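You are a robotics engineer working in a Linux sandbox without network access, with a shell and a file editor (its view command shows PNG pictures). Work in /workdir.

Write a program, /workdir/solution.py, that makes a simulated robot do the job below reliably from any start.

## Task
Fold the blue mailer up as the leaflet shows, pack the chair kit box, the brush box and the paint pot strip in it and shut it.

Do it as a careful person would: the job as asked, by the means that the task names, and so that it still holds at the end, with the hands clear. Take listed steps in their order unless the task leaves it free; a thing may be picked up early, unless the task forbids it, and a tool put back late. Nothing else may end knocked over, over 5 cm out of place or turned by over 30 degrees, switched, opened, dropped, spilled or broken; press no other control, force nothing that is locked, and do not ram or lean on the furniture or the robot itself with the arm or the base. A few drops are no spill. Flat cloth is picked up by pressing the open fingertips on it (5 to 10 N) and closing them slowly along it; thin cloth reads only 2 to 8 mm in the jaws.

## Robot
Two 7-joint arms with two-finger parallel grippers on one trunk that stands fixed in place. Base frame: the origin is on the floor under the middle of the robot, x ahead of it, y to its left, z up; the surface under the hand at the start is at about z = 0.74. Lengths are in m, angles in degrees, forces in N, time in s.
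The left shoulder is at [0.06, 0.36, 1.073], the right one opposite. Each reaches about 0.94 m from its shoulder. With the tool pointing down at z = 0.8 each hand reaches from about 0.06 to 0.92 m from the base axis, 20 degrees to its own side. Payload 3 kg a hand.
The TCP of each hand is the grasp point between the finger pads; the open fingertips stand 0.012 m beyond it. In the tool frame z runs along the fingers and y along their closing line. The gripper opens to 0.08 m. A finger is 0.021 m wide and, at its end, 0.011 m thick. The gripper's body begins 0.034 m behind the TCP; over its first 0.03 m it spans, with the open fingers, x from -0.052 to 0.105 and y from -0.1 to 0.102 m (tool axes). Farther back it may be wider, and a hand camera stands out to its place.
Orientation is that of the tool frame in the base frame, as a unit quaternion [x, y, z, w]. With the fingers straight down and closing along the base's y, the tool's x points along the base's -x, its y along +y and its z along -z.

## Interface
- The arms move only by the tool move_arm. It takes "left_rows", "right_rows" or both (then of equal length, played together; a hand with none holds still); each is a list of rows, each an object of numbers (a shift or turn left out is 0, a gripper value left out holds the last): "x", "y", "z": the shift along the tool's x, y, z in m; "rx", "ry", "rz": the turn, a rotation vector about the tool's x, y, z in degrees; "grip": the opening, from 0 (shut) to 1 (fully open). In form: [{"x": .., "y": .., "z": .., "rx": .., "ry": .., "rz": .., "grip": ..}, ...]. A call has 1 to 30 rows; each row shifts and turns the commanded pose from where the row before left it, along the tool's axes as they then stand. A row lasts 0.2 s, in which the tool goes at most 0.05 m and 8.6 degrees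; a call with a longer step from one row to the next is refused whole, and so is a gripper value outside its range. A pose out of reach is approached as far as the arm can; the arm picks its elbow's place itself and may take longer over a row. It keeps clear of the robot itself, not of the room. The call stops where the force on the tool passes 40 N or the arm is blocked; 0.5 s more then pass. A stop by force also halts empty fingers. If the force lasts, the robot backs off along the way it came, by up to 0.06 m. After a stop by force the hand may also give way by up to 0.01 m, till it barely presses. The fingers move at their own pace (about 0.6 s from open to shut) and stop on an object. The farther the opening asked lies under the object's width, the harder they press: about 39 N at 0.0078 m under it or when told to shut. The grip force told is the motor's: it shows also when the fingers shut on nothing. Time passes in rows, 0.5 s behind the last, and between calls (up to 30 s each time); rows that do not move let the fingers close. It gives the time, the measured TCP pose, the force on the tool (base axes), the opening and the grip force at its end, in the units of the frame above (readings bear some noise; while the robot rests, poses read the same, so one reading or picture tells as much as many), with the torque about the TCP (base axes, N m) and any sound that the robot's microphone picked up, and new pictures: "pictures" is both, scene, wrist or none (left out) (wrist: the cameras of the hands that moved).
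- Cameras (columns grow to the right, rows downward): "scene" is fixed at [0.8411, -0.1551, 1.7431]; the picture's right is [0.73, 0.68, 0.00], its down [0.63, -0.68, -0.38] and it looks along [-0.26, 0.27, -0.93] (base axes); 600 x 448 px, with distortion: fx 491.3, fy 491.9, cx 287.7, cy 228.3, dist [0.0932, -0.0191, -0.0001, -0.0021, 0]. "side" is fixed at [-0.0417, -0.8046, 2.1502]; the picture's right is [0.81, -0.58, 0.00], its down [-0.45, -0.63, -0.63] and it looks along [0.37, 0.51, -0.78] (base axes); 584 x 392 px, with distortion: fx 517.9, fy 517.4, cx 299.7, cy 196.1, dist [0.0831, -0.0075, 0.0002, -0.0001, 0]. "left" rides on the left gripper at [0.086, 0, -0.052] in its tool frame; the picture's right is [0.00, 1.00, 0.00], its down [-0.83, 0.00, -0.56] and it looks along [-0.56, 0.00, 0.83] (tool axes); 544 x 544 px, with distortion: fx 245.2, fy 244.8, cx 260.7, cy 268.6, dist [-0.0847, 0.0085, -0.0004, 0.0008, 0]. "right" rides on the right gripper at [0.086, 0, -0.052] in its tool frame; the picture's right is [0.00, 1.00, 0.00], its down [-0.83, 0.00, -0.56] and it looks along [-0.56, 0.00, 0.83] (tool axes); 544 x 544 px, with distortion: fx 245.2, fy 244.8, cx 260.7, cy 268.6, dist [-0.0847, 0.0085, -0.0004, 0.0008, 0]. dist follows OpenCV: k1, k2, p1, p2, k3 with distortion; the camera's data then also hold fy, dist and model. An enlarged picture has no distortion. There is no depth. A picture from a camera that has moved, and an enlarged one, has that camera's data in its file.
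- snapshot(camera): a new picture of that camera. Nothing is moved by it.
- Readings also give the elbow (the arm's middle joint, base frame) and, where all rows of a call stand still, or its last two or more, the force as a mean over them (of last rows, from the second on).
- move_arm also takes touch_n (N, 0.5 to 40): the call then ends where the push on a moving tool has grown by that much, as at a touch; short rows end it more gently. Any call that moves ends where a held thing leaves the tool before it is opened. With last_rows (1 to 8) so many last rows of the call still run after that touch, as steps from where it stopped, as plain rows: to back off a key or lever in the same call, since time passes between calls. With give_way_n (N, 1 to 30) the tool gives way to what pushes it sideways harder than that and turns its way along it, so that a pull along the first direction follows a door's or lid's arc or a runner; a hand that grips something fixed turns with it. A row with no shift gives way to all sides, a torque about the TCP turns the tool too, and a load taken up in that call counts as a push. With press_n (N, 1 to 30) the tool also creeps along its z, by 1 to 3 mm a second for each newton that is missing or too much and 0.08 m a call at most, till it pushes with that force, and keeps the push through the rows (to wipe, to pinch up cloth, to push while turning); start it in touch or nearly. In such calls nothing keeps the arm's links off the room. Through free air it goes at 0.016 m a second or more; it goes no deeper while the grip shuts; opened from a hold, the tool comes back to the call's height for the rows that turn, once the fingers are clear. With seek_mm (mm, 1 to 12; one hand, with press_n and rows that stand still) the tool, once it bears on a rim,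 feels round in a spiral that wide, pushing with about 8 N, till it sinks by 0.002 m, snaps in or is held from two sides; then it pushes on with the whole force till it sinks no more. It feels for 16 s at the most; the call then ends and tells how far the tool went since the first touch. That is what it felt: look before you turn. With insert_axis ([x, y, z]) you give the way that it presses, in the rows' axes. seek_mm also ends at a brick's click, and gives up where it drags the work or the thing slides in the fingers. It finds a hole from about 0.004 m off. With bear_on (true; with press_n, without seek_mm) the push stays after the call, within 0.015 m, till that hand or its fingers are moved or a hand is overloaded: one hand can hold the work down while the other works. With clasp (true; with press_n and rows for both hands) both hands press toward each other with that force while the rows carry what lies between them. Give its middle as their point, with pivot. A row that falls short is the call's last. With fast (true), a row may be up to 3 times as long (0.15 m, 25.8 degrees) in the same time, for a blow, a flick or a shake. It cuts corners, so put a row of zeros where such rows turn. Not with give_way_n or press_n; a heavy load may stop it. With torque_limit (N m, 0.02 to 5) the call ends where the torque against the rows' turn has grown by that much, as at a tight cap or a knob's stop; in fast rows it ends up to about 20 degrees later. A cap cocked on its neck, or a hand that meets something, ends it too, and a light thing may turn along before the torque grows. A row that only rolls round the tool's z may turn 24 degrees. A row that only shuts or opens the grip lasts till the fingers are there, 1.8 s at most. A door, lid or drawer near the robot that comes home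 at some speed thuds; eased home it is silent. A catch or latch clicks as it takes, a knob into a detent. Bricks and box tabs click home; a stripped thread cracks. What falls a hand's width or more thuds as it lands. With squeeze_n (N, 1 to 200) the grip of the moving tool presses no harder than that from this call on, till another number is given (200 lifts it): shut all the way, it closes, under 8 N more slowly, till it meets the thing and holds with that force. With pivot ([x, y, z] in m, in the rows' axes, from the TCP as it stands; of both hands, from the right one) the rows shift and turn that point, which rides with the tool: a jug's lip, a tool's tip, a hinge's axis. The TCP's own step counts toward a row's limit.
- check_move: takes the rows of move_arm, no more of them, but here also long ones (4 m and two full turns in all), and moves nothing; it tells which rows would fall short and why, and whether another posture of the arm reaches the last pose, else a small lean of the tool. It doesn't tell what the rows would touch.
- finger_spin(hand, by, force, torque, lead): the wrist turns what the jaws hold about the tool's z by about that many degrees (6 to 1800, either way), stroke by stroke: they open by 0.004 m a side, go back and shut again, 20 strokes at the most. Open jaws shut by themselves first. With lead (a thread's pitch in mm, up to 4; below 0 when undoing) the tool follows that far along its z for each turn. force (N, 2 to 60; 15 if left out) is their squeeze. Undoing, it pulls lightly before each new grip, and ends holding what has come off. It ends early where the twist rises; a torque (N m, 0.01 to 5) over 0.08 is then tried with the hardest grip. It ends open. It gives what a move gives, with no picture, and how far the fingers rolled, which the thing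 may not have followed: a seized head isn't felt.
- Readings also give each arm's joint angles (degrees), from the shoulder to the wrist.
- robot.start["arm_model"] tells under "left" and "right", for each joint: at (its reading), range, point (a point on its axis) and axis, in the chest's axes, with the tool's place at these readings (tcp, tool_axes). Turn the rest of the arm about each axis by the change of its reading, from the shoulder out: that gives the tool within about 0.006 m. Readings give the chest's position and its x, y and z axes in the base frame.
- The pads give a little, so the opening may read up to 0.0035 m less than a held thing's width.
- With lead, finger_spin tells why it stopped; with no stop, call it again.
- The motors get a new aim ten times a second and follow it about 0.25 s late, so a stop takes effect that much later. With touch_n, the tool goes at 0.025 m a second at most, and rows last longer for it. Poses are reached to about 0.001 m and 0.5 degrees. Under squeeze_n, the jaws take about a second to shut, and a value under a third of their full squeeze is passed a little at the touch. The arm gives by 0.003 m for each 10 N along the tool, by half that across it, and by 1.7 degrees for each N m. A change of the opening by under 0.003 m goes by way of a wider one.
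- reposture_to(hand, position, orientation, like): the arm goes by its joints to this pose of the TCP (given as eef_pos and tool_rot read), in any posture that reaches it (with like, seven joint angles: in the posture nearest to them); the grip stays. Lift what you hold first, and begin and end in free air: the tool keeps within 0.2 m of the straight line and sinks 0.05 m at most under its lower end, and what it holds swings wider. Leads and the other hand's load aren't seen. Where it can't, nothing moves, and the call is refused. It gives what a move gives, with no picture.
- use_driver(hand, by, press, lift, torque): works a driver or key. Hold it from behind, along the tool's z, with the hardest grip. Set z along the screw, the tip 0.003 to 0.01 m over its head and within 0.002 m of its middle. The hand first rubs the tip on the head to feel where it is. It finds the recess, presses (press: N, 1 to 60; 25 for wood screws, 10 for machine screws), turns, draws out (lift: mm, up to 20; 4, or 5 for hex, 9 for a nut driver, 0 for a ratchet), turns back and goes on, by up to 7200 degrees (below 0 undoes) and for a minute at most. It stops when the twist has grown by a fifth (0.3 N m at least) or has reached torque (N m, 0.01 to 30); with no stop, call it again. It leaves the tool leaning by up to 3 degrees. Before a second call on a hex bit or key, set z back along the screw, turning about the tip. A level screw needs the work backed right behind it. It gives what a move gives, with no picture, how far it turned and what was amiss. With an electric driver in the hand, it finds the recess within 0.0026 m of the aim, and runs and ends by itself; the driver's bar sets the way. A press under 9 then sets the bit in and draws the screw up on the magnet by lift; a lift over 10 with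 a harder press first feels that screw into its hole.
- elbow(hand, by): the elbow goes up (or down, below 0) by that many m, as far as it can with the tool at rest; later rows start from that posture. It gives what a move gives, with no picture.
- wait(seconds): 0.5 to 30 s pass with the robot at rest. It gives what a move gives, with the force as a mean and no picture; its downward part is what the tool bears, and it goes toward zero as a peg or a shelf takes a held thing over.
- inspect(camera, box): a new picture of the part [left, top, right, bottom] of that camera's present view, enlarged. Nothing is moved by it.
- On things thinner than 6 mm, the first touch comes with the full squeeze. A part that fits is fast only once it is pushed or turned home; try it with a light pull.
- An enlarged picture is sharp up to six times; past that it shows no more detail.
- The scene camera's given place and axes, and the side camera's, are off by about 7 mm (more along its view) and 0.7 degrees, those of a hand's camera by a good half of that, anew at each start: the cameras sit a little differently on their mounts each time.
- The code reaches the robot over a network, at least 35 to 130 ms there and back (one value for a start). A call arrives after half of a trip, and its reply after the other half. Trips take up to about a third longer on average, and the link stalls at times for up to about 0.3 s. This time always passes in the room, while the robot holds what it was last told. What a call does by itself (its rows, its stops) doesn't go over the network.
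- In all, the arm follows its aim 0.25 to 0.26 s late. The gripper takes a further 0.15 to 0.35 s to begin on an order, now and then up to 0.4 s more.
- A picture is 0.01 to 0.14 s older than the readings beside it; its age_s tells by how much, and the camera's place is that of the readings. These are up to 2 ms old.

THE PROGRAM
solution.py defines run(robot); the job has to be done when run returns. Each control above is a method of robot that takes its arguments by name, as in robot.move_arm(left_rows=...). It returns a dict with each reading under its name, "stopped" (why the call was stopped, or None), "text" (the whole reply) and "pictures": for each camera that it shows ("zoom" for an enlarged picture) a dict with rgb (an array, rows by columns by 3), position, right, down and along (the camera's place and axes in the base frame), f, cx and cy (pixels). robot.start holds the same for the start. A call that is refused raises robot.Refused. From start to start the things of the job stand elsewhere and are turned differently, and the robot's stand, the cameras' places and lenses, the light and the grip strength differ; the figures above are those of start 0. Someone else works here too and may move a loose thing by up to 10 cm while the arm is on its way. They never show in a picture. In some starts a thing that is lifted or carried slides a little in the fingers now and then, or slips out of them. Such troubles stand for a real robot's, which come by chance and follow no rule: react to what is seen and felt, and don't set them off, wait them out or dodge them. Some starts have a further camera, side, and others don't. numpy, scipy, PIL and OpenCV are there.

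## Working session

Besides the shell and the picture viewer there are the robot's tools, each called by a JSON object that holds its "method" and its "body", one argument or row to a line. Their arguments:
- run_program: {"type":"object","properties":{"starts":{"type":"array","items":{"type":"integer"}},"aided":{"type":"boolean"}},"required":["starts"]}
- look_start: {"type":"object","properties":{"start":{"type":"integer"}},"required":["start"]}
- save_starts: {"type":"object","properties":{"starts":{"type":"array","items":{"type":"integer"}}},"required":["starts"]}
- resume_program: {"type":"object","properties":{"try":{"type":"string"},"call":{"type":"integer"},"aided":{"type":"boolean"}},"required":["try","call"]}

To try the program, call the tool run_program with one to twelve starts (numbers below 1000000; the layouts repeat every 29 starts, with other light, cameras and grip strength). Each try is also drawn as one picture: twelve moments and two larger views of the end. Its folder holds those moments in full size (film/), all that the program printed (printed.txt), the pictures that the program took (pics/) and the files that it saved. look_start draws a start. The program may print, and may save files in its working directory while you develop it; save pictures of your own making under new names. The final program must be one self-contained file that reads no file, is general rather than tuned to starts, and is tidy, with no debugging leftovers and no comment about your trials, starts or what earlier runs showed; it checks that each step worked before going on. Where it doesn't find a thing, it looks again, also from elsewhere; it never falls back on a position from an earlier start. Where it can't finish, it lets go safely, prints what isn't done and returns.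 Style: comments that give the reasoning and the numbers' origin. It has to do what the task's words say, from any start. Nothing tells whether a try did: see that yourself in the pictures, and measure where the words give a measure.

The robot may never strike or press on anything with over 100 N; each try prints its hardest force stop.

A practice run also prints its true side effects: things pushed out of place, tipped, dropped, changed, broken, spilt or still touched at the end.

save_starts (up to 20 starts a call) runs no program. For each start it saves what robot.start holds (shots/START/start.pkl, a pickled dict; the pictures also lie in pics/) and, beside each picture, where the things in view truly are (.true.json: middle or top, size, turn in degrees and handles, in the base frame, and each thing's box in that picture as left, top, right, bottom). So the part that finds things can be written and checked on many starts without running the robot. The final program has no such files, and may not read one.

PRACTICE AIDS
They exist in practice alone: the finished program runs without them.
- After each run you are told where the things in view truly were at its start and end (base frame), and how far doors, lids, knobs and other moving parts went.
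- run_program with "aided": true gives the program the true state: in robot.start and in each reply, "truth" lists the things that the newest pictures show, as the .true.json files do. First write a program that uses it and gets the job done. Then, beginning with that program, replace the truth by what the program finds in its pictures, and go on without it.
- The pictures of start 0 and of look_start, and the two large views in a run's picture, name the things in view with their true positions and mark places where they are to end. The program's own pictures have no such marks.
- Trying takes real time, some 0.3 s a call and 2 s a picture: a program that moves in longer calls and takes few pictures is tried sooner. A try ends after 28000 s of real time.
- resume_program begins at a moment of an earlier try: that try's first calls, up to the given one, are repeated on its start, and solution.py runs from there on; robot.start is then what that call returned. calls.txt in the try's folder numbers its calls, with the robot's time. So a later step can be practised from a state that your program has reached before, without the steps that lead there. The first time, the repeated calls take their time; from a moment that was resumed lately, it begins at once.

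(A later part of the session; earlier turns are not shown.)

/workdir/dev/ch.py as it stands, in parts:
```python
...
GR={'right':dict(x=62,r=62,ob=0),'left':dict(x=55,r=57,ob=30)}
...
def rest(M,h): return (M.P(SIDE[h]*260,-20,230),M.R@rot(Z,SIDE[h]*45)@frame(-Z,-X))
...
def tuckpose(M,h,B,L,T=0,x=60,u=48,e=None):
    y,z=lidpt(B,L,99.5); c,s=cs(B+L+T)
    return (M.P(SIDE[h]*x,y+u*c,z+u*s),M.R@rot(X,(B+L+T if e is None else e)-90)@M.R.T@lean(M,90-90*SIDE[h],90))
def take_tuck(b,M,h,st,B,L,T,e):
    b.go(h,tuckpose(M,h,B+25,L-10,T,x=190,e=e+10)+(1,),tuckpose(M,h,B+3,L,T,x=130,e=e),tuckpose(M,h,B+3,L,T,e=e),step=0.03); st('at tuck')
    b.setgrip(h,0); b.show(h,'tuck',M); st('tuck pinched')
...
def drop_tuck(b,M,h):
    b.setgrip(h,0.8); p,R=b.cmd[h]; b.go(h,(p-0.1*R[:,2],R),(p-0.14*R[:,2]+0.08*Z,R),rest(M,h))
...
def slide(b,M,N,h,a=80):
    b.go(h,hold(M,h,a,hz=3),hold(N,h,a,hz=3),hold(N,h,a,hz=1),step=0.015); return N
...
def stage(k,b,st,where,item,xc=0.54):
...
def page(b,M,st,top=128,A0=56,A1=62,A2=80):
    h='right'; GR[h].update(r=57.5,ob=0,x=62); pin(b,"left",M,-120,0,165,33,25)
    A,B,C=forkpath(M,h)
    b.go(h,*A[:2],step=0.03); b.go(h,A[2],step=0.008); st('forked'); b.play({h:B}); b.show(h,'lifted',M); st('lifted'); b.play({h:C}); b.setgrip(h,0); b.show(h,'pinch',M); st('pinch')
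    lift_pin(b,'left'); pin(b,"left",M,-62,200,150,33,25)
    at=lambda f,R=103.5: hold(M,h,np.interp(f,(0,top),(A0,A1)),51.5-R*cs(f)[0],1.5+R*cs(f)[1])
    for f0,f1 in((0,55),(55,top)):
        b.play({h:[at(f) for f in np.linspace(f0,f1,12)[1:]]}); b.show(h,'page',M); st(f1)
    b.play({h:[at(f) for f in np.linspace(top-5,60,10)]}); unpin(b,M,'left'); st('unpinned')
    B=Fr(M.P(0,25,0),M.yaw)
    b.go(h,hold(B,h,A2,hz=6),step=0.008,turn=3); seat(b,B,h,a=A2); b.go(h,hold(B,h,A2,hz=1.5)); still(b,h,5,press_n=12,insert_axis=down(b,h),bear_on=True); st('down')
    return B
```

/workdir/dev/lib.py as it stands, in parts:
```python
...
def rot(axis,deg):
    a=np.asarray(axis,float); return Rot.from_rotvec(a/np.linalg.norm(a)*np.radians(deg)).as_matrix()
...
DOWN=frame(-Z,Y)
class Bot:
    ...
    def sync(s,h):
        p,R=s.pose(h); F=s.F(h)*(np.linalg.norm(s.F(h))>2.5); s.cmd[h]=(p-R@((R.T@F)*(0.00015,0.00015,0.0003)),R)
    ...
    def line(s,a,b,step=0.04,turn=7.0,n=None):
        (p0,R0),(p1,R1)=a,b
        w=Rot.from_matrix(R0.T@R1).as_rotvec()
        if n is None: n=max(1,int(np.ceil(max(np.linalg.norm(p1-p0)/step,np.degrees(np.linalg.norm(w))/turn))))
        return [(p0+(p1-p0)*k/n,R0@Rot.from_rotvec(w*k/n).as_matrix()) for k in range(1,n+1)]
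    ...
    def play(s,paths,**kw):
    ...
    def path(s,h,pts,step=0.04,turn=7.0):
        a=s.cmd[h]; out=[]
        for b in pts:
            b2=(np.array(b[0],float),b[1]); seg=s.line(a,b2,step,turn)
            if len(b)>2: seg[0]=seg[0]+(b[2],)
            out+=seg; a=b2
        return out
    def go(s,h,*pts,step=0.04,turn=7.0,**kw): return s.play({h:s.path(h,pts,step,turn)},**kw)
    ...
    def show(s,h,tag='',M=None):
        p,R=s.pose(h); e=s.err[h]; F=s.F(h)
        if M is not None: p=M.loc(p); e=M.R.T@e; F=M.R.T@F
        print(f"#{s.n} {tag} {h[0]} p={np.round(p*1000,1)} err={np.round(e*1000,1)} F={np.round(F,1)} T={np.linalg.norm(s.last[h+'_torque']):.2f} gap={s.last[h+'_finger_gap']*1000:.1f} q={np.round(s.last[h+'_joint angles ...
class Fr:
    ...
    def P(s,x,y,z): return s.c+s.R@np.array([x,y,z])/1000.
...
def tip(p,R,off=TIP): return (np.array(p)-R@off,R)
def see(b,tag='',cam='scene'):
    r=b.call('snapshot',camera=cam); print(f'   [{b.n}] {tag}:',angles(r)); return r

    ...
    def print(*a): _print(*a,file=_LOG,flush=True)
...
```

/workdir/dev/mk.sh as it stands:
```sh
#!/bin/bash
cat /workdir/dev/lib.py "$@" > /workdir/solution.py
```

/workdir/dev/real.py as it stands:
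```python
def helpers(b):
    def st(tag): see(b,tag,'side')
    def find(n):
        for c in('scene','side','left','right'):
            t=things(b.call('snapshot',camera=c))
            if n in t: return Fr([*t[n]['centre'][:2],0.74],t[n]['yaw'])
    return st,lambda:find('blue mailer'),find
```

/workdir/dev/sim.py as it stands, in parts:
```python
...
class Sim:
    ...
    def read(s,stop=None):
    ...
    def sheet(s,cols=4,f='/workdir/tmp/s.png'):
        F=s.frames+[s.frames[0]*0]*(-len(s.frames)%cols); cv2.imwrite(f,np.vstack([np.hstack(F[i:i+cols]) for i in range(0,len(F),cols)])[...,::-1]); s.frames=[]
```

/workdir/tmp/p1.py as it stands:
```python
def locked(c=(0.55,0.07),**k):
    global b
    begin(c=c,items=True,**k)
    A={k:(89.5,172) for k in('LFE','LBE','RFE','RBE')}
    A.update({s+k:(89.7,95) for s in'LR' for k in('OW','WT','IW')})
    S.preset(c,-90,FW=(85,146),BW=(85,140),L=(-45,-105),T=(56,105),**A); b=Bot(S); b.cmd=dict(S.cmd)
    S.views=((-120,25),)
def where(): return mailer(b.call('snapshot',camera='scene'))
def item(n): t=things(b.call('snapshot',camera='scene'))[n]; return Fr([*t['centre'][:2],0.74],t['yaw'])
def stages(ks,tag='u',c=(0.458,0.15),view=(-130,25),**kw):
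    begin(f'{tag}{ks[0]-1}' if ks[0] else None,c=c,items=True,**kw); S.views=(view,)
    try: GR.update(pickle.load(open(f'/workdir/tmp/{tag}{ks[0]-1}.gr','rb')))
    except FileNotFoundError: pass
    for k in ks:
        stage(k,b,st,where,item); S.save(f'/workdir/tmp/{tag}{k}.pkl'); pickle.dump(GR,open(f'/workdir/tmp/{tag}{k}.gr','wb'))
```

```bash
cd /workdir; sed -i 's/pin(b,"left",M,-120,0,165,33,25)/pin(b,"left",M,-45,5,150,33,25)/' dev/ch.py
time python3 dev/rs.py <<'E' | dev/f
exec(open('/workdir/tmp/p1.py').read()); stages([0],c=(0.534,0.15)); S.sheet(5)
E
```

```text
#7 pin l p=[-50.8   8.3  18.7] err=[-1.3  0.7  6.6] F=[ 1.  -0.6 25. ].04 gap=-0.0 q=[-2, 35, 14, 123, 37, 41, 38]
   [10] forked: | [0.5341, 0.1501, 0.7415] yaw -90.0 tilt 0 Lt/base:13 peak 26 {'low left': 28, 'armgap': 40}
#11 lifted r p=[ 62.  -65.1  61.3] err=[-0.  -0.1 -0.4] F=[-0.  -1.4 -2.1].04 gap=48.2 q=[34, 34, 16, 118, -86, 32, 33]
   [12] lifted: FW=56 | [0.534, 0.1502, 0.7415] yaw -90.0 tilt 0 Lt/base:13 Rs/FW:1 Rt/FW:3 peak 3 {'armgap': 28, 'low left': 28, 'low right': 35}
#14 pinch r p=[ 62.  -83.6  49. ] err=[-0.   0.2  0.1] F=[ 0.2  0.2 -0.5].13 gap=2.8 q=[38, 34, 13, 119, -87, 31, 36]
   [15] pinch: FW=56 | [0.5343, 0.1501, 0.7415] yaw -89.9 tilt 0 Lt/base:14 Rt/FW:26 peak 5 {'armgap': 28, 'low left': 28}
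#22 pin l p=[-67.9 203.3  18.6] err=[-1.3  0.7  6.6] F=[ 0.7 -0.6 25. ].04 gap=-0.0 q=[-2, 61, 10, 73, 23, 64, 51]
#23 page r p=[ 62.2 -38.6 136.1] err=[ 0.2 -0.8  0.8] F=[ 1.  -4.5  1.9].27 gap=2.8 q=[37, 25, 10, 119, -66, 29, 13]
   [24] 55: BW=51 FW=6 | [0.5553, 0.15, 0.7853] yaw -89.8 tilt 53 Lt/base:2 Lt/lid:18 Rt/FW:29 peak 26 {'armgap': 25, 'low left': 28}
#25 page r p=[ 62.1  88.1 134.7] err=[ 0.1 -0.1  0.9] F=[-0.6 -0.   5.1].11 gap=2.8 q=[31, 38, 9, 100, -50, 29, -11]
   [26] 128: BW=127 FW=-65 | [0.6174, 0.15, 0.7829] yaw -89.7 tilt 127 Lt/lid:13 Rt/FW:28 peak 6 {'low left': 28}
   [29] unpinned: BW=60 | [0.5596, 0.15, 0.7865] yaw -90.0 tilt 60 Lt/lid:18 Rt/FW:27 peak 24 {'low left': 28}
#31 seat r p=[ 62.  -61.9  57.8] err=[-0.  -0.2 -5.2] F=[-0.   0.3  5. ].21 gap=2.8 q=[33, 37, 13, 113, -32, 27, -19]
   [34] down: BW=45 FW=80 | [0.559, 0.1498, 0.7415] yaw -90.1 tilt 0 Rt/FW:27 peak 12 
   [37] at tuck: BW=46 FW=80 | [0.559, 0.1498, 0.7415] yaw -90.1 tilt 0 Rt/FW:27 peak 1 
#38 tuck l p=[-60.7 193.4 164.6] err=[-0.7  1.1  1.2] F=[-2.5  6.8  7.9].04 gap=0.1 q=[-13, 56, 12, 81, 78, 88, 87]
   [39] tuck pinched: BW=55 FW=80 L=-10 | [0.5583, 0.1498, 0.7415] yaw -89.8 tilt 0 Lt/tuck:40 Rt/FW:27 peak 5 
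#40  l p=[-60.2 217.1 133. ] err=[-0.2  0.3  0.1] F=[-0.5  2.2  0.9].13 gap=2.7 q=[-12, 64, 10, 70, 78, 89, 118]
   [41] bias: BW=51 FW=80 L=-12 T=-20 | [0.558, 0.1501, 0.7415] yaw -90.0 tilt 0 Ls/tuck:3 Lt/tuck:42 Rt/FW:28 peak 11 {'low left': 26, 'lim left j7': 118}
#42  l p=[-60.2 222.9 119. ] err=[-0.2  0.4  0.3] F=[-1.2  5.1  3.5].02 gap=0.9 q=[-10, 67, 8, 66, 80, 90, 119]
   [43] kink: BW=49 FW=80 L=-17 T=-13 | [0.557, 0.1505, 0.7415] yaw -89.7 tilt 0 Lt/tuck:47 Rt/FW:29 peak 5 {'lim left j7': 119, 'low left': 11}
#44  l p=[-59.5  73.4 156.4] err=[0.5 0.  1.2] F=[1.2 1.5 4.9].19 gap=0.3 q=[-22, 41, 17, 110, 77, 84, 23]
   [45] 138: BW=131 FW=80 LBE=-6 LLW=-12 L=-88 RBE=-6 T=55 | [0.5573, 0.1508, 0.7415] yaw -89.7 tilt 0 Lt/tuck:87 Rt/FW:29 peak 8 {'lim left j7': 115, 'low left': 17}
   [47] tuck 92: BW=107 FW=80 LLW=-24 L=-68 T=77 | [0.558, 0.1499, 0.7414] yaw -90.3 tilt 0 Lcyl/LLW:18 Lt/tuck:50 Rt/FW:27 peak 5 
   [51] creased: BW=54 FW=80 LLW=-6 L=-33 T=38 | [0.5584, 0.15, 0.7415] yaw -90.4 tilt 0 Lcyl/LLW:17 Lt/tuck:67 Rt/FW:28 peak 4 
real	0m46.895s
user	0m46.694s
sys	0m0.153s
```

View /workdir/tmp/s.png

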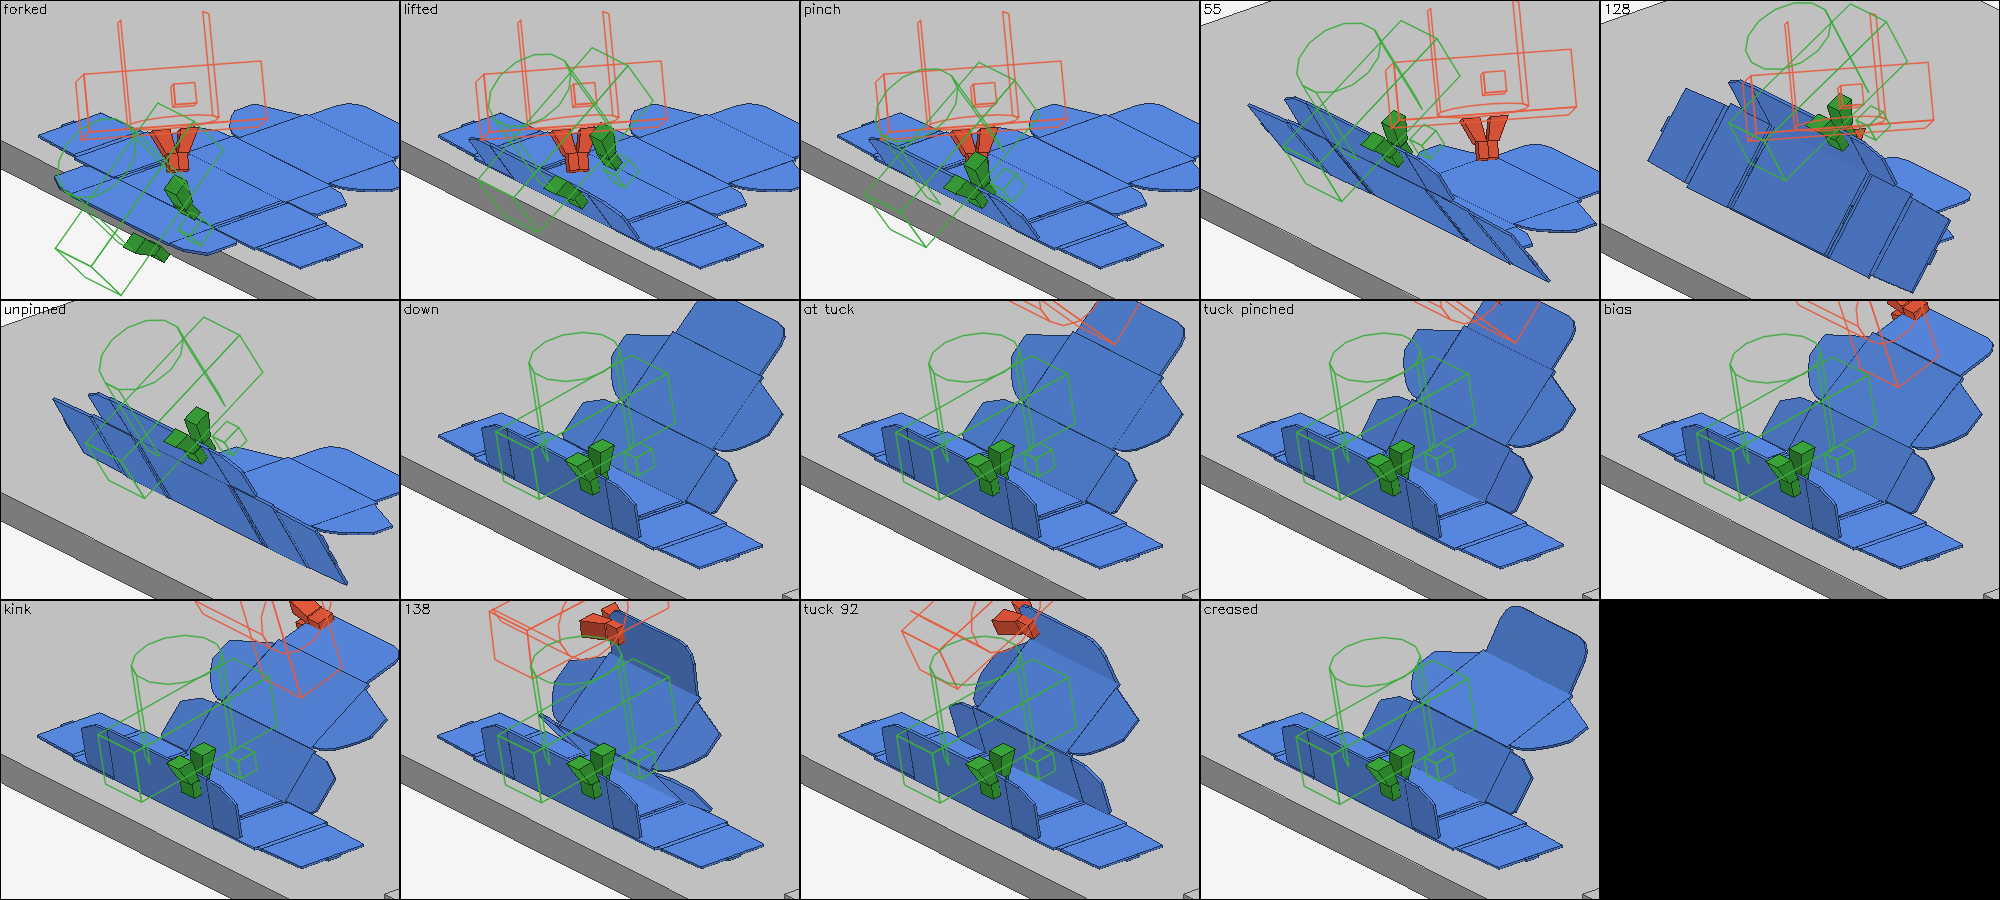

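```bash
cd /workdir; cat >> dev/ch.py <<'E'
def wrap(a): return (a+180)%360-180
def notch(M,sx,sy,k,gap,z):
    return tip(M.P(sx*(143+gap),sy*(63.7+gap),z),M.R@rot(Z,90*k)@DOWN)
def cage(b,M,N,sy,z=0.8):
    """two fingertips in opposite notches carry the blank from M to N"""
    da=wrap(N.yaw-M.yaw); c0,c1=M.P(0,47,0),N.P(0,47,0)
    def at(u): R=rot(Z,M.yaw+da*u); return Fr(c0+(c1-c0)*u-R@Y*0.047,M.yaw+da*u)
    s=1 if (at(0.5).R@[143,63.7*sy,0])[1]>0 else -1
    arg={h:(s*g,s*g*sy,int(np.round((psi-at(0.5).yaw)/90))) for h,g,psi in(('left',1,30),('right',-1,75))}
    both=lambda f,**k: b.play({h:f(h) for h in arg},**k)
    both(lambda h:b.path(h,[notch(M,*arg[h],14,120)+(0,),notch(M,*arg[h],14,20)]))
    both(lambda h:b.path(h,[notch(M,*arg[h],14,5)],step=0.008))
    both(lambda h:[b.cmd[h]]*4,press_n=3)
    for h in arg: b.show(h,'table',M); b.sync(h)
    both(lambda h:[notch(M,*arg[h],14,z)]*2+b.line(notch(M,*arg[h],14,z),notch(M,*arg[h],0.7,z),step=0.004))
    for h in arg: b.show(h,'caged',M)
    see(b,'caged','side')
    n=int(max(abs(da)/4,np.linalg.norm(c1-c0)/0.012,3))
    U=np.linspace(0,1,n+1)[1:]
    for V in np.array_split(U,3):
        both(lambda h:[notch(at(u),*arg[h],0.7,z) for u in V])
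        for h in arg: b.show(h,'moved',at(V[-1]))
    both(lambda h:b.path(h,[notch(N,*arg[h],6,z+1),notch(N,*arg[h],10,25)],step=0.008)+b.line(notch(N,*arg[h],10,25),notch(N,*arg[h],40,130)))
    see(b,'carried','side')
def bring(b,where,E,y0):
    for k in range(4):
        M=where(); d=wrap(M.yaw+90); best=None
        for sy in(1,-1):
            lam=(d+24*sy+90)%180-90
            if abs(lam)>70: continue
            turn=np.clip(lam-d,-70,70)-lam
            cost=(round(abs(d+turn)),max(abs(lam),abs(lam+turn)))
            if best is None or cost<best[0]: best=(cost,sy,turn)
        cost,sy,turn=best; yaw=M.yaw+turn; print('bring',d,best)
        cage(b,M,Fr(np.array([E+0.129,y0,0.74])-rot(Z,yaw)@Y*0.047,yaw),sy)
        if cost[0]==0: return
E
cat > dev/e25.py <<'E'
def run(robot):
    b=Bot(robot); st,where,item=helpers(b); M=where()
    E,y0=(0.452,0.15) if M.c[0]<0.7 else (0.55,0.2)
    bring(b,where,E,y0)
    if E<0.5:
        M=where(); b.play({h:b.path(h,[rest(M,h)]) for h in SIDE})
        for k in (0,): print('STAGE',k,b.n); stage(k,b,st,where,item); print(GR)
E
dev/mk.sh dev/ch.py dev/real.py dev/e25.py
```

```text
(no output)
```

{"method": "run_program", "body": {
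  "starts": [25,27],
  "aided": true
}}

```text
start 25: the program crashed; ended at 88 s after 58 calls; force stops 1, the hardest at 43 N; side effects: mailer front is still touched; mailer flap is still touched; mailer left dust is still touched; picture: runs/050_start25/film.png
truly, at the start (base frame, m): blue mailer middle [0.596, 0.073, 0.741], turned -99.0 degrees; chair kit box middle [0.525, -0.408, 0.76], turned -6.0 degrees; blue mailer inside top [0.6, 0.073, 0.743], turned -99.0 degrees; brush box middle [0.534, -0.324, 0.76], turned -6.0 degrees; paint pot strip middle [0.542, -0.249, 0.76], turned -6.0 degrees; blue mailer left back ear middle [0.694, 0.167, 0.741], turned to 0.0 degrees (shut 90.0, open 0.0); blue mailer left outer wall middle [0.614, 0.194, 0.741], turned to -0.0 degrees (shut 90.0, open 0.0); blue mailer back wall middle [0.68, 0.061, 0.741], turned to -0.0 degrees (shut 90.0, open 0.0); blue mailer left wall top middle [0.619, 0.231, 0.741], turned to -0.0 degrees (shut 90.0, open 0.0); blue mailer left front ear middle [0.529, 0.192, 0.741], turned to -0.0 degrees (shut 90.0, open 0.0); blue mailer left inner wall middle [0.625, 0.266, 0.741], turned to -0.0 degrees (shut 90.0, open 0.0); blue mailer left lid wing middle [0.777, 0.149, 0.741], turned to 0.0 degrees (shut 90.0, open 0.0); blue mailer front wall middle [0.512, 0.086, 0.741], turned to 0.0 degrees (shut 90.0, open 0.0); blue mailer lid middle [0.762, 0.048, 0.741], turned to -0.0 degrees (shut 90.0, open 0.0); blue mailer right back ear middle [0.662, -0.045, 0.741], turned to 0.0 degrees (shut 90.0, open 0.0); blue mailer right outer wall middle [0.578, -0.047, 0.741], turned to -0.0 degrees (shut 90.0, open 0.0)
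truly, at the end (base frame, m): blue mailer middle [0.562, 0.148, 0.742], turned -91.0 degrees; chair kit box middle [0.525, -0.408, 0.76], turned -6.0 degrees; blue mailer inside top [0.566, 0.148, 0.743], turned -91.0 degrees; brush box middle [0.534, -0.324, 0.76], turned -6.0 degrees; paint pot strip middle [0.542, -0.249, 0.76], turned -6.0 degrees; blue mailer right front ear middle [0.503, 0.042, 0.773], turned to 0.0 degrees (shut 90.0, open 0.0); blue mailer tuck flap middle [0.695, 0.147, 0.92], turned to 7.4 degrees (shut 90.0, open 0.0); blue mailer front wall middle [0.504, 0.149, 0.774], turned to 79.2 degrees (shut 90.0, open 0.0); blue mailer left lid wing middle [0.668, 0.249, 0.845], turned to -3.9 degrees (shut 90.0, open 0.0); blue mailer lid middle [0.665, 0.147, 0.847], turned to 2.2 degrees (shut 90.0, open 0.0); blue mailer right outer wall middle [0.56, 0.026, 0.742], turned to 0.5 degrees (shut 90.0, open 0.0); blue mailer right wall top middle [0.56, -0.01, 0.742], turned to 0.0 degrees (shut 90.0, open 0.0); blue mailer right back ear middle [0.626, 0.04, 0.77], turned to 0.3 degrees (shut 90.0, open 0.0); blue mailer back wall middle [0.629, 0.148, 0.772], turned to 63.0 degrees (shut 90.0, open 0.0); blue mailer right inner wall middle [0.559, -0.046, 0.743], turned to -0.0 degrees (shut 90.0, open 0.0); blue mailer left front ear middle [0.506, 0.257, 0.773], turned to 0.2 degrees (shut 90.0, open 0.0)
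truly, parts that move: blue mailer left back ear turns from 90 (shut) to 0 (open) degrees: 0 at the start, 0 to 0.1 on the way, 0.1 at the end; blue mailer left outer wall turns from 90 (shut) to 0 (open) degrees: -0 at the start, -0.1 to 0.1 on the way, 0 at the end; blue mailer back wall turns from 90 (shut) to 0 (open) degrees: -0 at the start, -0 to 125.2 on the way, 63 at the end; blue mailer left wall top turns from 90 (shut) to 0 (open) degrees: -0 at the start, -0 to -0 on the way, 0 at the end; blue mailer left front ear turns from 90 (shut) to 0 (open) degrees: -0 at the start, -0 to 0.8 on the way, 0.2 at the end; blue mailer left inner wall turns from 90 (shut) to 0 (open) degrees: -0 at the start, -0 to -0 on the way, 0 at the end; blue mailer left lid wing turns from 90 (shut) to 0 (open) degrees: 0 at the start, -3.9 to 0.5 on the way, -3.9 at the end; blue mailer front wall turns from 90 (shut) to 0 (open) degrees: 0 at the start, -62.6 to 79.2 on the way, 79.2 at the end
Traceback (most recent call last):
  File "solution.py", line 413, in run
    for k in (0,): print('STAGE',k,b.n); stage(k,b,st,where,item); print(GR)
                                         ~~~~~^^^^^^^^^^^^^^^^^^^
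  File "solution.py", line 311, in stage
    M=page(b,M,st); crease_back(b,M,st); M=slide(b,M,Fr([max(xc,M.c[0]),M.c[1],0.74],-90),R)
                    ~~~~~~~~~~~^^^^^^^^
  File "solution.py", line 328, in crease_back
    swing(b,M,h,(B0+10,-28,-10),(95,-70,25),(138,-100,60)); b.show(h,'',M); st('138')
    ~~~~~^^^^^^^^^^^^^^^^^^^^^^^^^^^^^^^^^^^^^^^^^^^^^^^^^
  File "solution.py", line 180, in swing
    def swing(b,M,h,*K): b.go(h,*[tuckpose(M,h,*(np.add(p,np.subtract(q,p)*u))) for p,q in zip(K,K[1:]) for u in np.linspace(0.1,1,10)],step=0.015)
                         ~~~~^^^^^^^^^^^^^^^^^^^^^^^^^^^^^^^^^^^^^^^^^^^^^^^^^^^^^^^^^^^^^^^^^^^^^^^^^^^^^^^^^^^^^^^^^^^^^^^^^^^^^^^^^^^^^^^^^^^^^^
  File "solution.py", line 60, in go
    def go(s,h,*pts,step=0.04,turn=7.0,**kw): return s.play({h:s.path(h,pts,step,turn)},**kw)
                                                     ~~~~~~^^^^^^^^^^^^^^^^^^^^^^^^^^^^^^^^^^
  File "solution.py", line 50, in play
    if 'passed its limit' in s.last['stopped']: raise RuntimeError('force stop')
                                                ^^^^^^^^^^^^^^^^^^^^^^^^^^^^^^^^
RuntimeError: force stop

start 27: the program crashed; ended at 3 s after 3 calls; force stops 0; side effects: none; picture: runs/050_start27/film.png
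truly, at the start (base frame, m): blue mailer middle [0.776, 0.199, 0.741], turned 72.0 degrees; chair kit box middle [0.7, -0.176, 0.76], turned -119.0 degrees; blue mailer inside top [0.772, 0.2, 0.743], turned 72.0 degrees; brush box middle [0.774, -0.217, 0.76], turned -119.0 degrees; paint pot strip middle [0.84, -0.253, 0.76], turned -119.0 degrees; blue mailer tuck flap middle [0.54, 0.277, 0.741], turned to -0.0 degrees (shut 90.0, open 0.0); blue mailer left lid wing middle [0.584, 0.155, 0.741], turned to 0.0 degrees (shut 90.0, open 0.0); blue mailer lid middle [0.616, 0.252, 0.741], turned to -0.0 degrees (shut 90.0, open 0.0); blue mailer right lid wing middle [0.648, 0.348, 0.741], turned to 0.0 degrees (shut 90.0, open 0.0); blue mailer left back ear middle [0.663, 0.123, 0.741], turned to 0.0 degrees (shut 90.0, open 0.0); blue mailer back wall middle [0.695, 0.225, 0.741], turned to -0.0 degrees (shut 90.0, open 0.0); packing board middle [0.774, -0.217, 0.746], turned -119.0 degrees; blue mailer left inner wall middle [0.715, 0.014, 0.741], turned to -0.0 degrees (shut 90.0, open 0.0); blue mailer right back ear middle [0.73, 0.327, 0.741], turned to 0.0 degrees (shut 90.0, open 0.0); blue mailer left outer wall middle [0.737, 0.083, 0.741], turned to -0.0 degrees (shut 90.0, open 0.0); blue mailer left wall top middle [0.726, 0.048, 0.741], turned to -0.0 degrees (shut 90.0, open 0.0)
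truly, at the end (base frame, m): blue mailer middle [0.776, 0.199, 0.741], turned 72.0 degrees; chair kit box middle [0.7, -0.176, 0.76], turned -119.0 degrees; blue mailer inside top [0.772, 0.2, 0.743], turned 72.0 degrees; brush box middle [0.774, -0.217, 0.76], turned -119.0 degrees; paint pot strip middle [0.84, -0.253, 0.76], turned -119.0 degrees; blue mailer right back ear middle [0.73, 0.327, 0.741], turned to 0.0 degrees (shut 90.0, open 0.0); blue mailer right wall top middle [0.826, 0.349, 0.741], turned to -0.0 degrees (shut 90.0, open 0.0); blue mailer right outer wall middle [0.814, 0.315, 0.741], turned to -0.0 degrees (shut 90.0, open 0.0); blue mailer right inner wall middle [0.837, 0.384, 0.741], turned to -0.0 degrees (shut 90.0, open 0.0); blue mailer left inner wall middle [0.715, 0.014, 0.741], turned to -0.0 degrees (shut 90.0, open 0.0); blue mailer left wall top middle [0.726, 0.048, 0.741], turned to -0.0 degrees (shut 90.0, open 0.0); blue mailer left front ear middle [0.821, 0.07, 0.741], turned to -0.0 degrees (shut 90.0, open 0.0); blue mailer left outer wall middle [0.737, 0.083, 0.741], turned to -0.0 degrees (shut 90.0, open 0.0); blue mailer right lid wing middle [0.648, 0.348, 0.741], turned to 0.0 degrees (shut 90.0, open 0.0); blue mailer back wall middle [0.695, 0.225, 0.741], turned to -0.0 degrees (shut 90.0, open 0.0); blue mailer right front ear middle [0.889, 0.275, 0.741], turned to -0.0 degrees (shut 90.0, open 0.0)
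truly, parts that move: blue mailer tuck flap turns from 90 (shut) to 0 (open) degrees: -0 at the start, -0 to -0 on the way, -0 at the end; blue mailer left lid wing turns from 90 (shut) to 0 (open) degrees: 0 at the start, 0 to 0 on the way, 0 at the end; blue mailer lid turns from 90 (shut) to 0 (open) degrees: -0 at the start, -0 to -0 on the way, -0 at the end; blue mailer right lid wing turns from 90 (shut) to 0 (open) degrees: 0 at the start, 0 to 0 on the way, 0 at the end; blue mailer left back ear turns from 90 (shut) to 0 (open) degrees: 0 at the start, 0 to 0 on the way, 0 at the end; blue mailer back wall turns from 90 (shut) to 0 (open) degrees: -0 at the start, -0 to -0 on the way, -0 at the end; blue mailer left inner wall turns from 90 (shut) to 0 (open) degrees: -0 at the start, -0 to -0 on the way, -0 at the end; blue mailer right back ear turns from 90 (shut) to 0 (open) degrees: 0 at the start, 0 to 0 on the way, 0 at the end
Traceback (most recent call last):
  File "solution.py", line 410, in run
    bring(b,where,E,y0)
    ~~~~~^^^^^^^^^^^^^^
  File "solution.py", line 398, in bring
    cage(b,M,Fr(np.array([E+0.129,y0,0.74])-rot(Z,yaw)@Y*0.047,yaw),sy)
    ~~~~^^^^^^^^^^^^^^^^^^^^^^^^^^^^^^^^^^^^^^^^^^^^^^^^^^^^^^^^^^^^^^^
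  File "solution.py", line 374, in cage
    both(lambda h:b.path(h,[notch(M,*arg[h],14,120)+(0,),notch(M,*arg[h],14,20)]))
    ~~~~^^^^^^^^^^^^^^^^^^^^^^^^^^^^^^^^^^^^^^^^^^^^^^^^^^^^^^^^^^^^^^^^^^^^^^^^^^
  File "solution.py", line 373, in <lambda>
    both=lambda f,**k: b.play({h:f(h) for h in arg},**k)
                       ~~~~~~^^^^^^^^^^^^^^^^^^^^^^^^^^^
  File "solution.py", line 48, in play
    if 'out of reach' in note and max(np.linalg.norm(s.err[h]) for h in paths)>0.004 and 'press_n' not in kw: raise RuntimeError('short')
                                                                                                              ^^^^^^^^^^^^^^^^^^^^^^^^^^^
RuntimeError: short
```

```bash
cd /workdir; dev/lg 2 230; dev/lg 1 400
```

```text
/workdir/runs/050_start25
bring -9.0 ((0, np.float64(24.0)), 1, np.float64(9.0))
#5 table l p=[-156.7  -77.5   12.3] err=[ 0.1  0.2 -4.4] F=[ 0.8  0.  -0.9] T=0.02 gap=0.1 q=[11, 30, 2, 135, -4, 16, 8]
#5 table r p=[156.9  77.3  12.4] err=[-0.6  0.1 -5.2] F=[-0.9  0.3  0.3] T=0.01 gap=0.3 q=[15, 45, 9, 102, -12, 33, -49]
#6 caged l p=[-143.5  -64.8   12.2] err=[ 0.2 -0.4 -0.6] F=[0.1 0.3 0.1] T=0.01 gap=0.1 q=[12, 31, 3, 132, -4, 17, 9]
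#6 caged r p=[143.4  64.7  12.3] err=[-0.3  0.3 -0.5] F=[ 0.1 -0.2  0. ] T=0.07 gap=0.3 q=[17, 45, 9, 103, -12, 32, -47]
   [7] caged: LIW=-0 RIW=-0 | [0.596, 0.073, 0.741] yaw -99.0 tilt 0
#8 moved l p=[-142.5  -63.5   13.5] err=[1.2 0.9 0.7] F=[-0.6 -0.8 -0.3] T=0.04 gap=0.1 q=[11, 28, 2, 139, -3, 13, 10]
#8 moved r p=[145.3  64.4  13.3] err=[1.6 0.  0.5] F=[1.5 0.7 0.2] T=0.04 gap=0.3 q=[19, 45, 10, 103, -13, 33, -47]
#9 moved l p=[-144.8  -65.4   13. ] err=[-1.1 -1.   0.2] F=[-1.1 -0.1 -0.2] T=0.07 gap=0.1 q=[10, 25, 1, 146, -2, 9, 10]
#9 moved r p=[143.1  63.7  13.4] err=[-0.6 -0.7  0.6] F=[ 0.7  0.  -0.3] T=0.04 gap=0.3 q=[22, 46, 11, 102, -14, 34, -47]
#10 moved l p=[-144.1  -64.1   12.7] err=[-0.4  0.3 -0.1] F=[-1.4  0.7  0.1] T=0.05 gap=0.1 q=[8, 23, 1, 150, -2, 7, 10]
#10 moved r p=[143.7  64.5  13.6] err=[0.  0.1 0.8] F=[ 0.1  0.1 -0.6] T=0.02 gap=0.3 q=[23, 46, 11, 101, -15, 34, -46]
   [12] carried: LIW=0 RIW=0 | [0.538, 0.15, 0.742] yaw -91.0 tilt 0
STAGE 0 14
#21 pin l p=[-51.4   7.9  18.4] err=[-1.3  1.2  5.8] F=[ 0.7 -1.4 24.6] T=0.05 gap=0.1 q=[9, 34, 2, 121, 44, 46, 33]
   [24] forked: LFE=0 RFE=0 | [0.538, 0.15, 0.741] yaw -91.0 tilt 0
#25 lifted r p=[ 62.  -65.2  61.1] err=[ 0.  -0.2 -0.7] F=[ 2.  -2.9 -1.1] T=0.05 gap=48.5 q=[38, 34, 11, 117, -84, 30, 33]
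   [26] lifted: FW=55 LOW=0 ROW=0 | [0.538, 0.15, 0.741] yaw -91.0 tilt 0
#28 pinch r p=[ 62.2 -83.3  48.3] err=[ 0.1 -0.2 -0.1] F=[-0.9 -0.3  0.8] T=0.11 gap=2.6 q=[40, 34, 11, 118, -86, 31, 36]
   [29] pinch: FW=55 LOW=0 ROW=0 | [0.538, 0.15, 0.741] yaw -91.0 tilt 0
#36 pin l p=[-67.5 203.8  18.1] err=[-1.4  1.   5.6] F=[ 0.2 -0.9 23.9] T=0.07 gap=0.1 q=[5, 61, 0, 70, 32, 68, 46]
#37 page r p=[ 62.5 -40.2 136.8] err=[ 0.5 -2.4  1.5] F=[ 3.5 -6.2  2.6] T=0.39 gap=2.8 q=[32, 26, 15, 118, -67, 31, 13]
   [38] 55: BW=43 FW=13 L=6 RWT=0 | [0.558, 0.149, 0.787] yaw -91.0 tilt 49
#39 page r p=[ 61.9  88.1 136.7] err=[-0.1 -0.1  2.9] F=[-1.9  0.1  5.3] T=0.23 gap=2.6 q=[25, 38, 16, 99, -55, 33, -8]
   [40] 128: BW=125 FW=-63 L=0 RWT=0 | [0.621, 0.148, 0.784] yaw -90.0 tilt 126
   [43] unpinned: BW=61 FW=-2 LWT=0 ROW=1 | [0.564, 0.149, 0.787] yaw -91.0 tilt 61
#45 seat r p=[ 61.4 -61.2  57.9] err=[-0.4  0.2 -5.5] F=[-0.9  0.1  3.1] T=0.16 gap=2.6 q=[22, 39, 24, 111, -44, 32, -11]
   [48] down: BW=51 FW=79 RBE=0 ROW=1 | [0.564, 0.149, 0.741] yaw -91.0 tilt 0
   [51] at tuck: BW=51 FW=79 RBE=0 RWT=0 | [0.565, 0.149, 0.741] yaw -91.0 tilt 0
#52 tuck l p=[-60.4 191.7 164.2] err=[-0.1 -0.1  0.2] F=[-1.6 -0.   1. ] T=0.32 gap=2.4 q=[-7, 57, 4, 78, 83, 93, 87]
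   [53] tuck pinched: BW=50 FW=79 RBE=0 RWT=0 TF=-2 | [0.565, 0.149, 0.741] yaw -91.0 tilt 0
#54  l p=[-61.  218.7 131.7] err=[-1.   1.9 -1.2] F=[-1.3  1.8  0.3] T=0.29 gap=2.4 q=[-4, 66, -1, 66, 87, 95, 118]
   [55] bias: BW=47 FW=79 L=-6 ROW=1 TF=-21 | [0.565, 0.149, 0.741] yaw -91.0 tilt 0
#56  l p=[-59.3 222.  128. ] err=[ 0.7 -0.5  9.3] F=[-3.3  4.   3. ] T=0.26 gap=2.6 q=[-3, 68, -4, 64, 89, 96, 119]
   [57] kink: BW=46 FW=79 L=-6 ROW=1 TF=-20 | [0.565, 0.149, 0.741] yaw -91.0 tilt 0
   stopped in row 16 (left hand): the force on the tool passed its limit at 43 N (the readings are from after the stop); the commanded pose is now the me
/workdir/runs/050_start27
bring 162.0 ((86, np.float64(70.0)), 1, np.float64(-76.0))
   right hand out of reach, approached as far as the arm can: row 11 (row 11: the arm is stretched; short by 0.031 m and 6.0 degrees)
```

View /workdir/runs/050_start25/film.png

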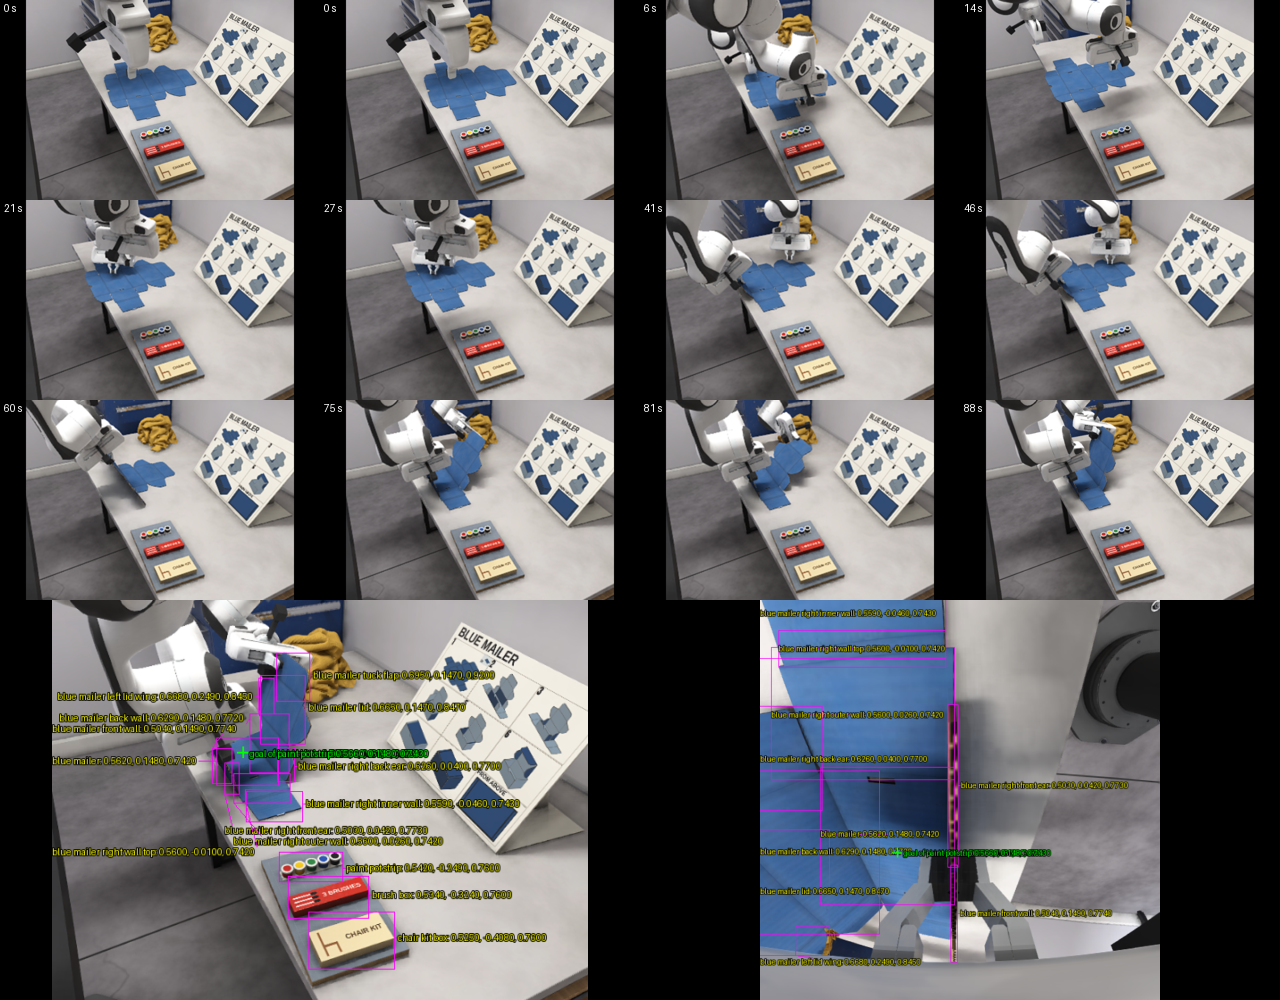

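```bash
cd /workdir
cat >> dev/ch.py <<'E'
def swing(b,M,h,*K,n=8):
    """keys: B, L, T, stretch"""
    K=[(tuple(k)+(0,))[:4] for k in K]; P=[np.add(p,np.subtract(q,p)*u) for p,q in zip(K,K[1:]) for u in np.linspace(0,1,n+1)[1:]]
    b.go(h,*[tuckpose(M,h,*k[:3],u=48+k[3]) for k in P],step=0.015)
def strut(b,M,st,B0=50):
    h='left'
    swing(b,M,h,(B0+3,0,-3),(B0+5,0,-10,4),(72,0,-32,4),n=5); b.show(h,'',M); st('bias')
    swing(b,M,h,(72,0,-32,4),(84,-20,-24),(99,-45,-14),n=5); b.show(h,'',M); st('kink')
    swing(b,M,h,(99,-45,-14),(138,-100,40),n=14); b.show(h,'',M); st('138')
    swing(b,M,h,(138,-100,40),(112,-95,88)); b.show(h,'',M); st('tuck 92')
    swing(b,M,h,(112,-95,88),(70,-45,48)); drop_tuck(b,M,h); st('creased')
def crease_back(b,M,st,B0=50): take_tuck(b,M,'left',st,B0-3,0,0,B0); strut(b,M,st,B0)
E
cat > dev/e26.py <<'E'
def run(robot):
    b=Bot(robot); st,where,item=helpers(b); M=Fr([0.563,0.1496,0.74],-91); GR['right'].update(r=57.3,ob=0,x=62)
    strut(b,M,st,46); M=slide(b,M,Fr([0.55,0.13,0.74],-90),'right')
    for k in (1,2): print('STAGE',k,b.n+53); stage(k,b,st,where,item); print(GR)
E
dev/mk.sh dev/ch.py dev/real.py dev/e26.py; sed -n 50,56p runs/050_start25/calls.txt | cut -c1-150
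```

```text
50 76.2 s move_arm
51 76.2 s snapshot
52 78.4 s move_arm
53 78.5 s snapshot
54 81.1 s move_arm
55 81.2 s snapshot
56 83.8 s move_arm
```

{"method": "resume_program", "body": {
  "try": "050_start25",
  "call": 53,
  "aided": true
}}

```text
start 25: the program ran to its end; ended at 191 s after 70 calls; force stops 0; side effects: mailer front is still touched; picture: runs/051_start25/film.png
truly, at the start (base frame, m): blue mailer middle [0.596, 0.073, 0.741], turned -99.0 degrees; chair kit box middle [0.525, -0.408, 0.76], turned -6.0 degrees; blue mailer inside top [0.6, 0.073, 0.743], turned -99.0 degrees; brush box middle [0.534, -0.324, 0.76], turned -6.0 degrees; paint pot strip middle [0.542, -0.249, 0.76], turned -6.0 degrees; blue mailer left back ear middle [0.694, 0.167, 0.741], turned to 0.0 degrees (shut 90.0, open 0.0); blue mailer left outer wall middle [0.614, 0.194, 0.741], turned to -0.0 degrees (shut 90.0, open 0.0); blue mailer back wall middle [0.68, 0.061, 0.741], turned to -0.0 degrees (shut 90.0, open 0.0); blue mailer left wall top middle [0.619, 0.231, 0.741], turned to -0.0 degrees (shut 90.0, open 0.0); blue mailer left front ear middle [0.529, 0.192, 0.741], turned to -0.0 degrees (shut 90.0, open 0.0); blue mailer left inner wall middle [0.625, 0.266, 0.741], turned to -0.0 degrees (shut 90.0, open 0.0); blue mailer left lid wing middle [0.777, 0.149, 0.741], turned to 0.0 degrees (shut 90.0, open 0.0); blue mailer front wall middle [0.512, 0.086, 0.741], turned to 0.0 degrees (shut 90.0, open 0.0); blue mailer lid middle [0.762, 0.048, 0.741], turned to -0.0 degrees (shut 90.0, open 0.0); blue mailer right back ear middle [0.662, -0.045, 0.741], turned to 0.0 degrees (shut 90.0, open 0.0); blue mailer right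 outer wall middle [0.578, -0.047, 0.741], turned to -0.0 degrees (shut 90.0, open 0.0)
truly, at the end (base frame, m): blue mailer middle [0.553, 0.126, 0.742], turned -90.0 degrees; chair kit box middle [0.525, -0.408, 0.76], turned -6.0 degrees; blue mailer inside top [0.557, 0.126, 0.743], turned -90.0 degrees; brush box middle [0.534, -0.324, 0.76], turned -6.0 degrees; paint pot strip middle [0.542, -0.249, 0.76], turned -6.0 degrees; blue mailer right front ear middle [0.498, 0.019, 0.774], turned to -7.7 degrees (shut 90.0, open 0.0); blue mailer front wall middle [0.501, 0.126, 0.775], turned to 90.1 degrees (shut 90.0, open 0.0); blue mailer right outer wall middle [0.552, 0.004, 0.742], turned to 0.5 degrees (shut 90.0, open 0.0); blue mailer right wall top middle [0.552, -0.033, 0.742], turned to 1.0 degrees (shut 90.0, open 0.0); blue mailer left inner wall middle [0.554, 0.311, 0.768], turned to 7.0 degrees (shut 90.0, open 0.0); blue mailer right back ear middle [0.624, 0.018, 0.767], turned to -0.1 degrees (shut 90.0, open 0.0); blue mailer back wall middle [0.625, 0.126, 0.768], turned to 51.9 degrees (shut 90.0, open 0.0); blue mailer left front ear middle [0.525, 0.212, 0.773], turned to 89.1 degrees (shut 90.0, open 0.0); blue mailer right inner wall middle [0.552, -0.069, 0.743], turned to 0.0 degrees (shut 90.0, open 0.0); blue mailer left wall top middle [0.554, 0.284, 0.744], turned to 36.1 degrees (shut 90.0, open 0.0); blue mailer left back ear middle [0.607, 0.217, 0.78], turned to 73.8 degrees (shut 90.0, open 0.0)
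truly, parts that move: blue mailer left back ear turns from 90 (shut) to 0 (open) degrees: 0 at the start, -1.5 to 144.8 on the way, 73.8 at the end; blue mailer left outer wall turns from 90 (shut) to 0 (open) degrees: -0 at the start, -0.2 to 7 on the way, 0 at the end; blue mailer back wall turns from 90 (shut) to 0 (open) degrees: -0 at the start, -0 to 136.2 on the way, 51.9 at the end; blue mailer left wall top turns from 90 (shut) to 0 (open) degrees: -0 at the start, -0 to 64.6 on the way, 36.1 at the end; blue mailer left front ear turns from 90 (shut) to 0 (open) degrees: -0 at the start, -23.6 to 171.8 on the way, 89.1 at the end; blue mailer left inner wall turns from 90 (shut) to 0 (open) degrees: -0 at the start, -0 to 21.7 on the way, 7 at the end; blue mailer left lid wing turns from 90 (shut) to 0 (open) degrees: 0 at the start, -2 to 1.1 on the way, -1.1 at the end; blue mailer front wall turns from 90 (shut) to 0 (open) degrees: 0 at the start, -62.7 to 147.9 on the way, 90.1 at the end
```

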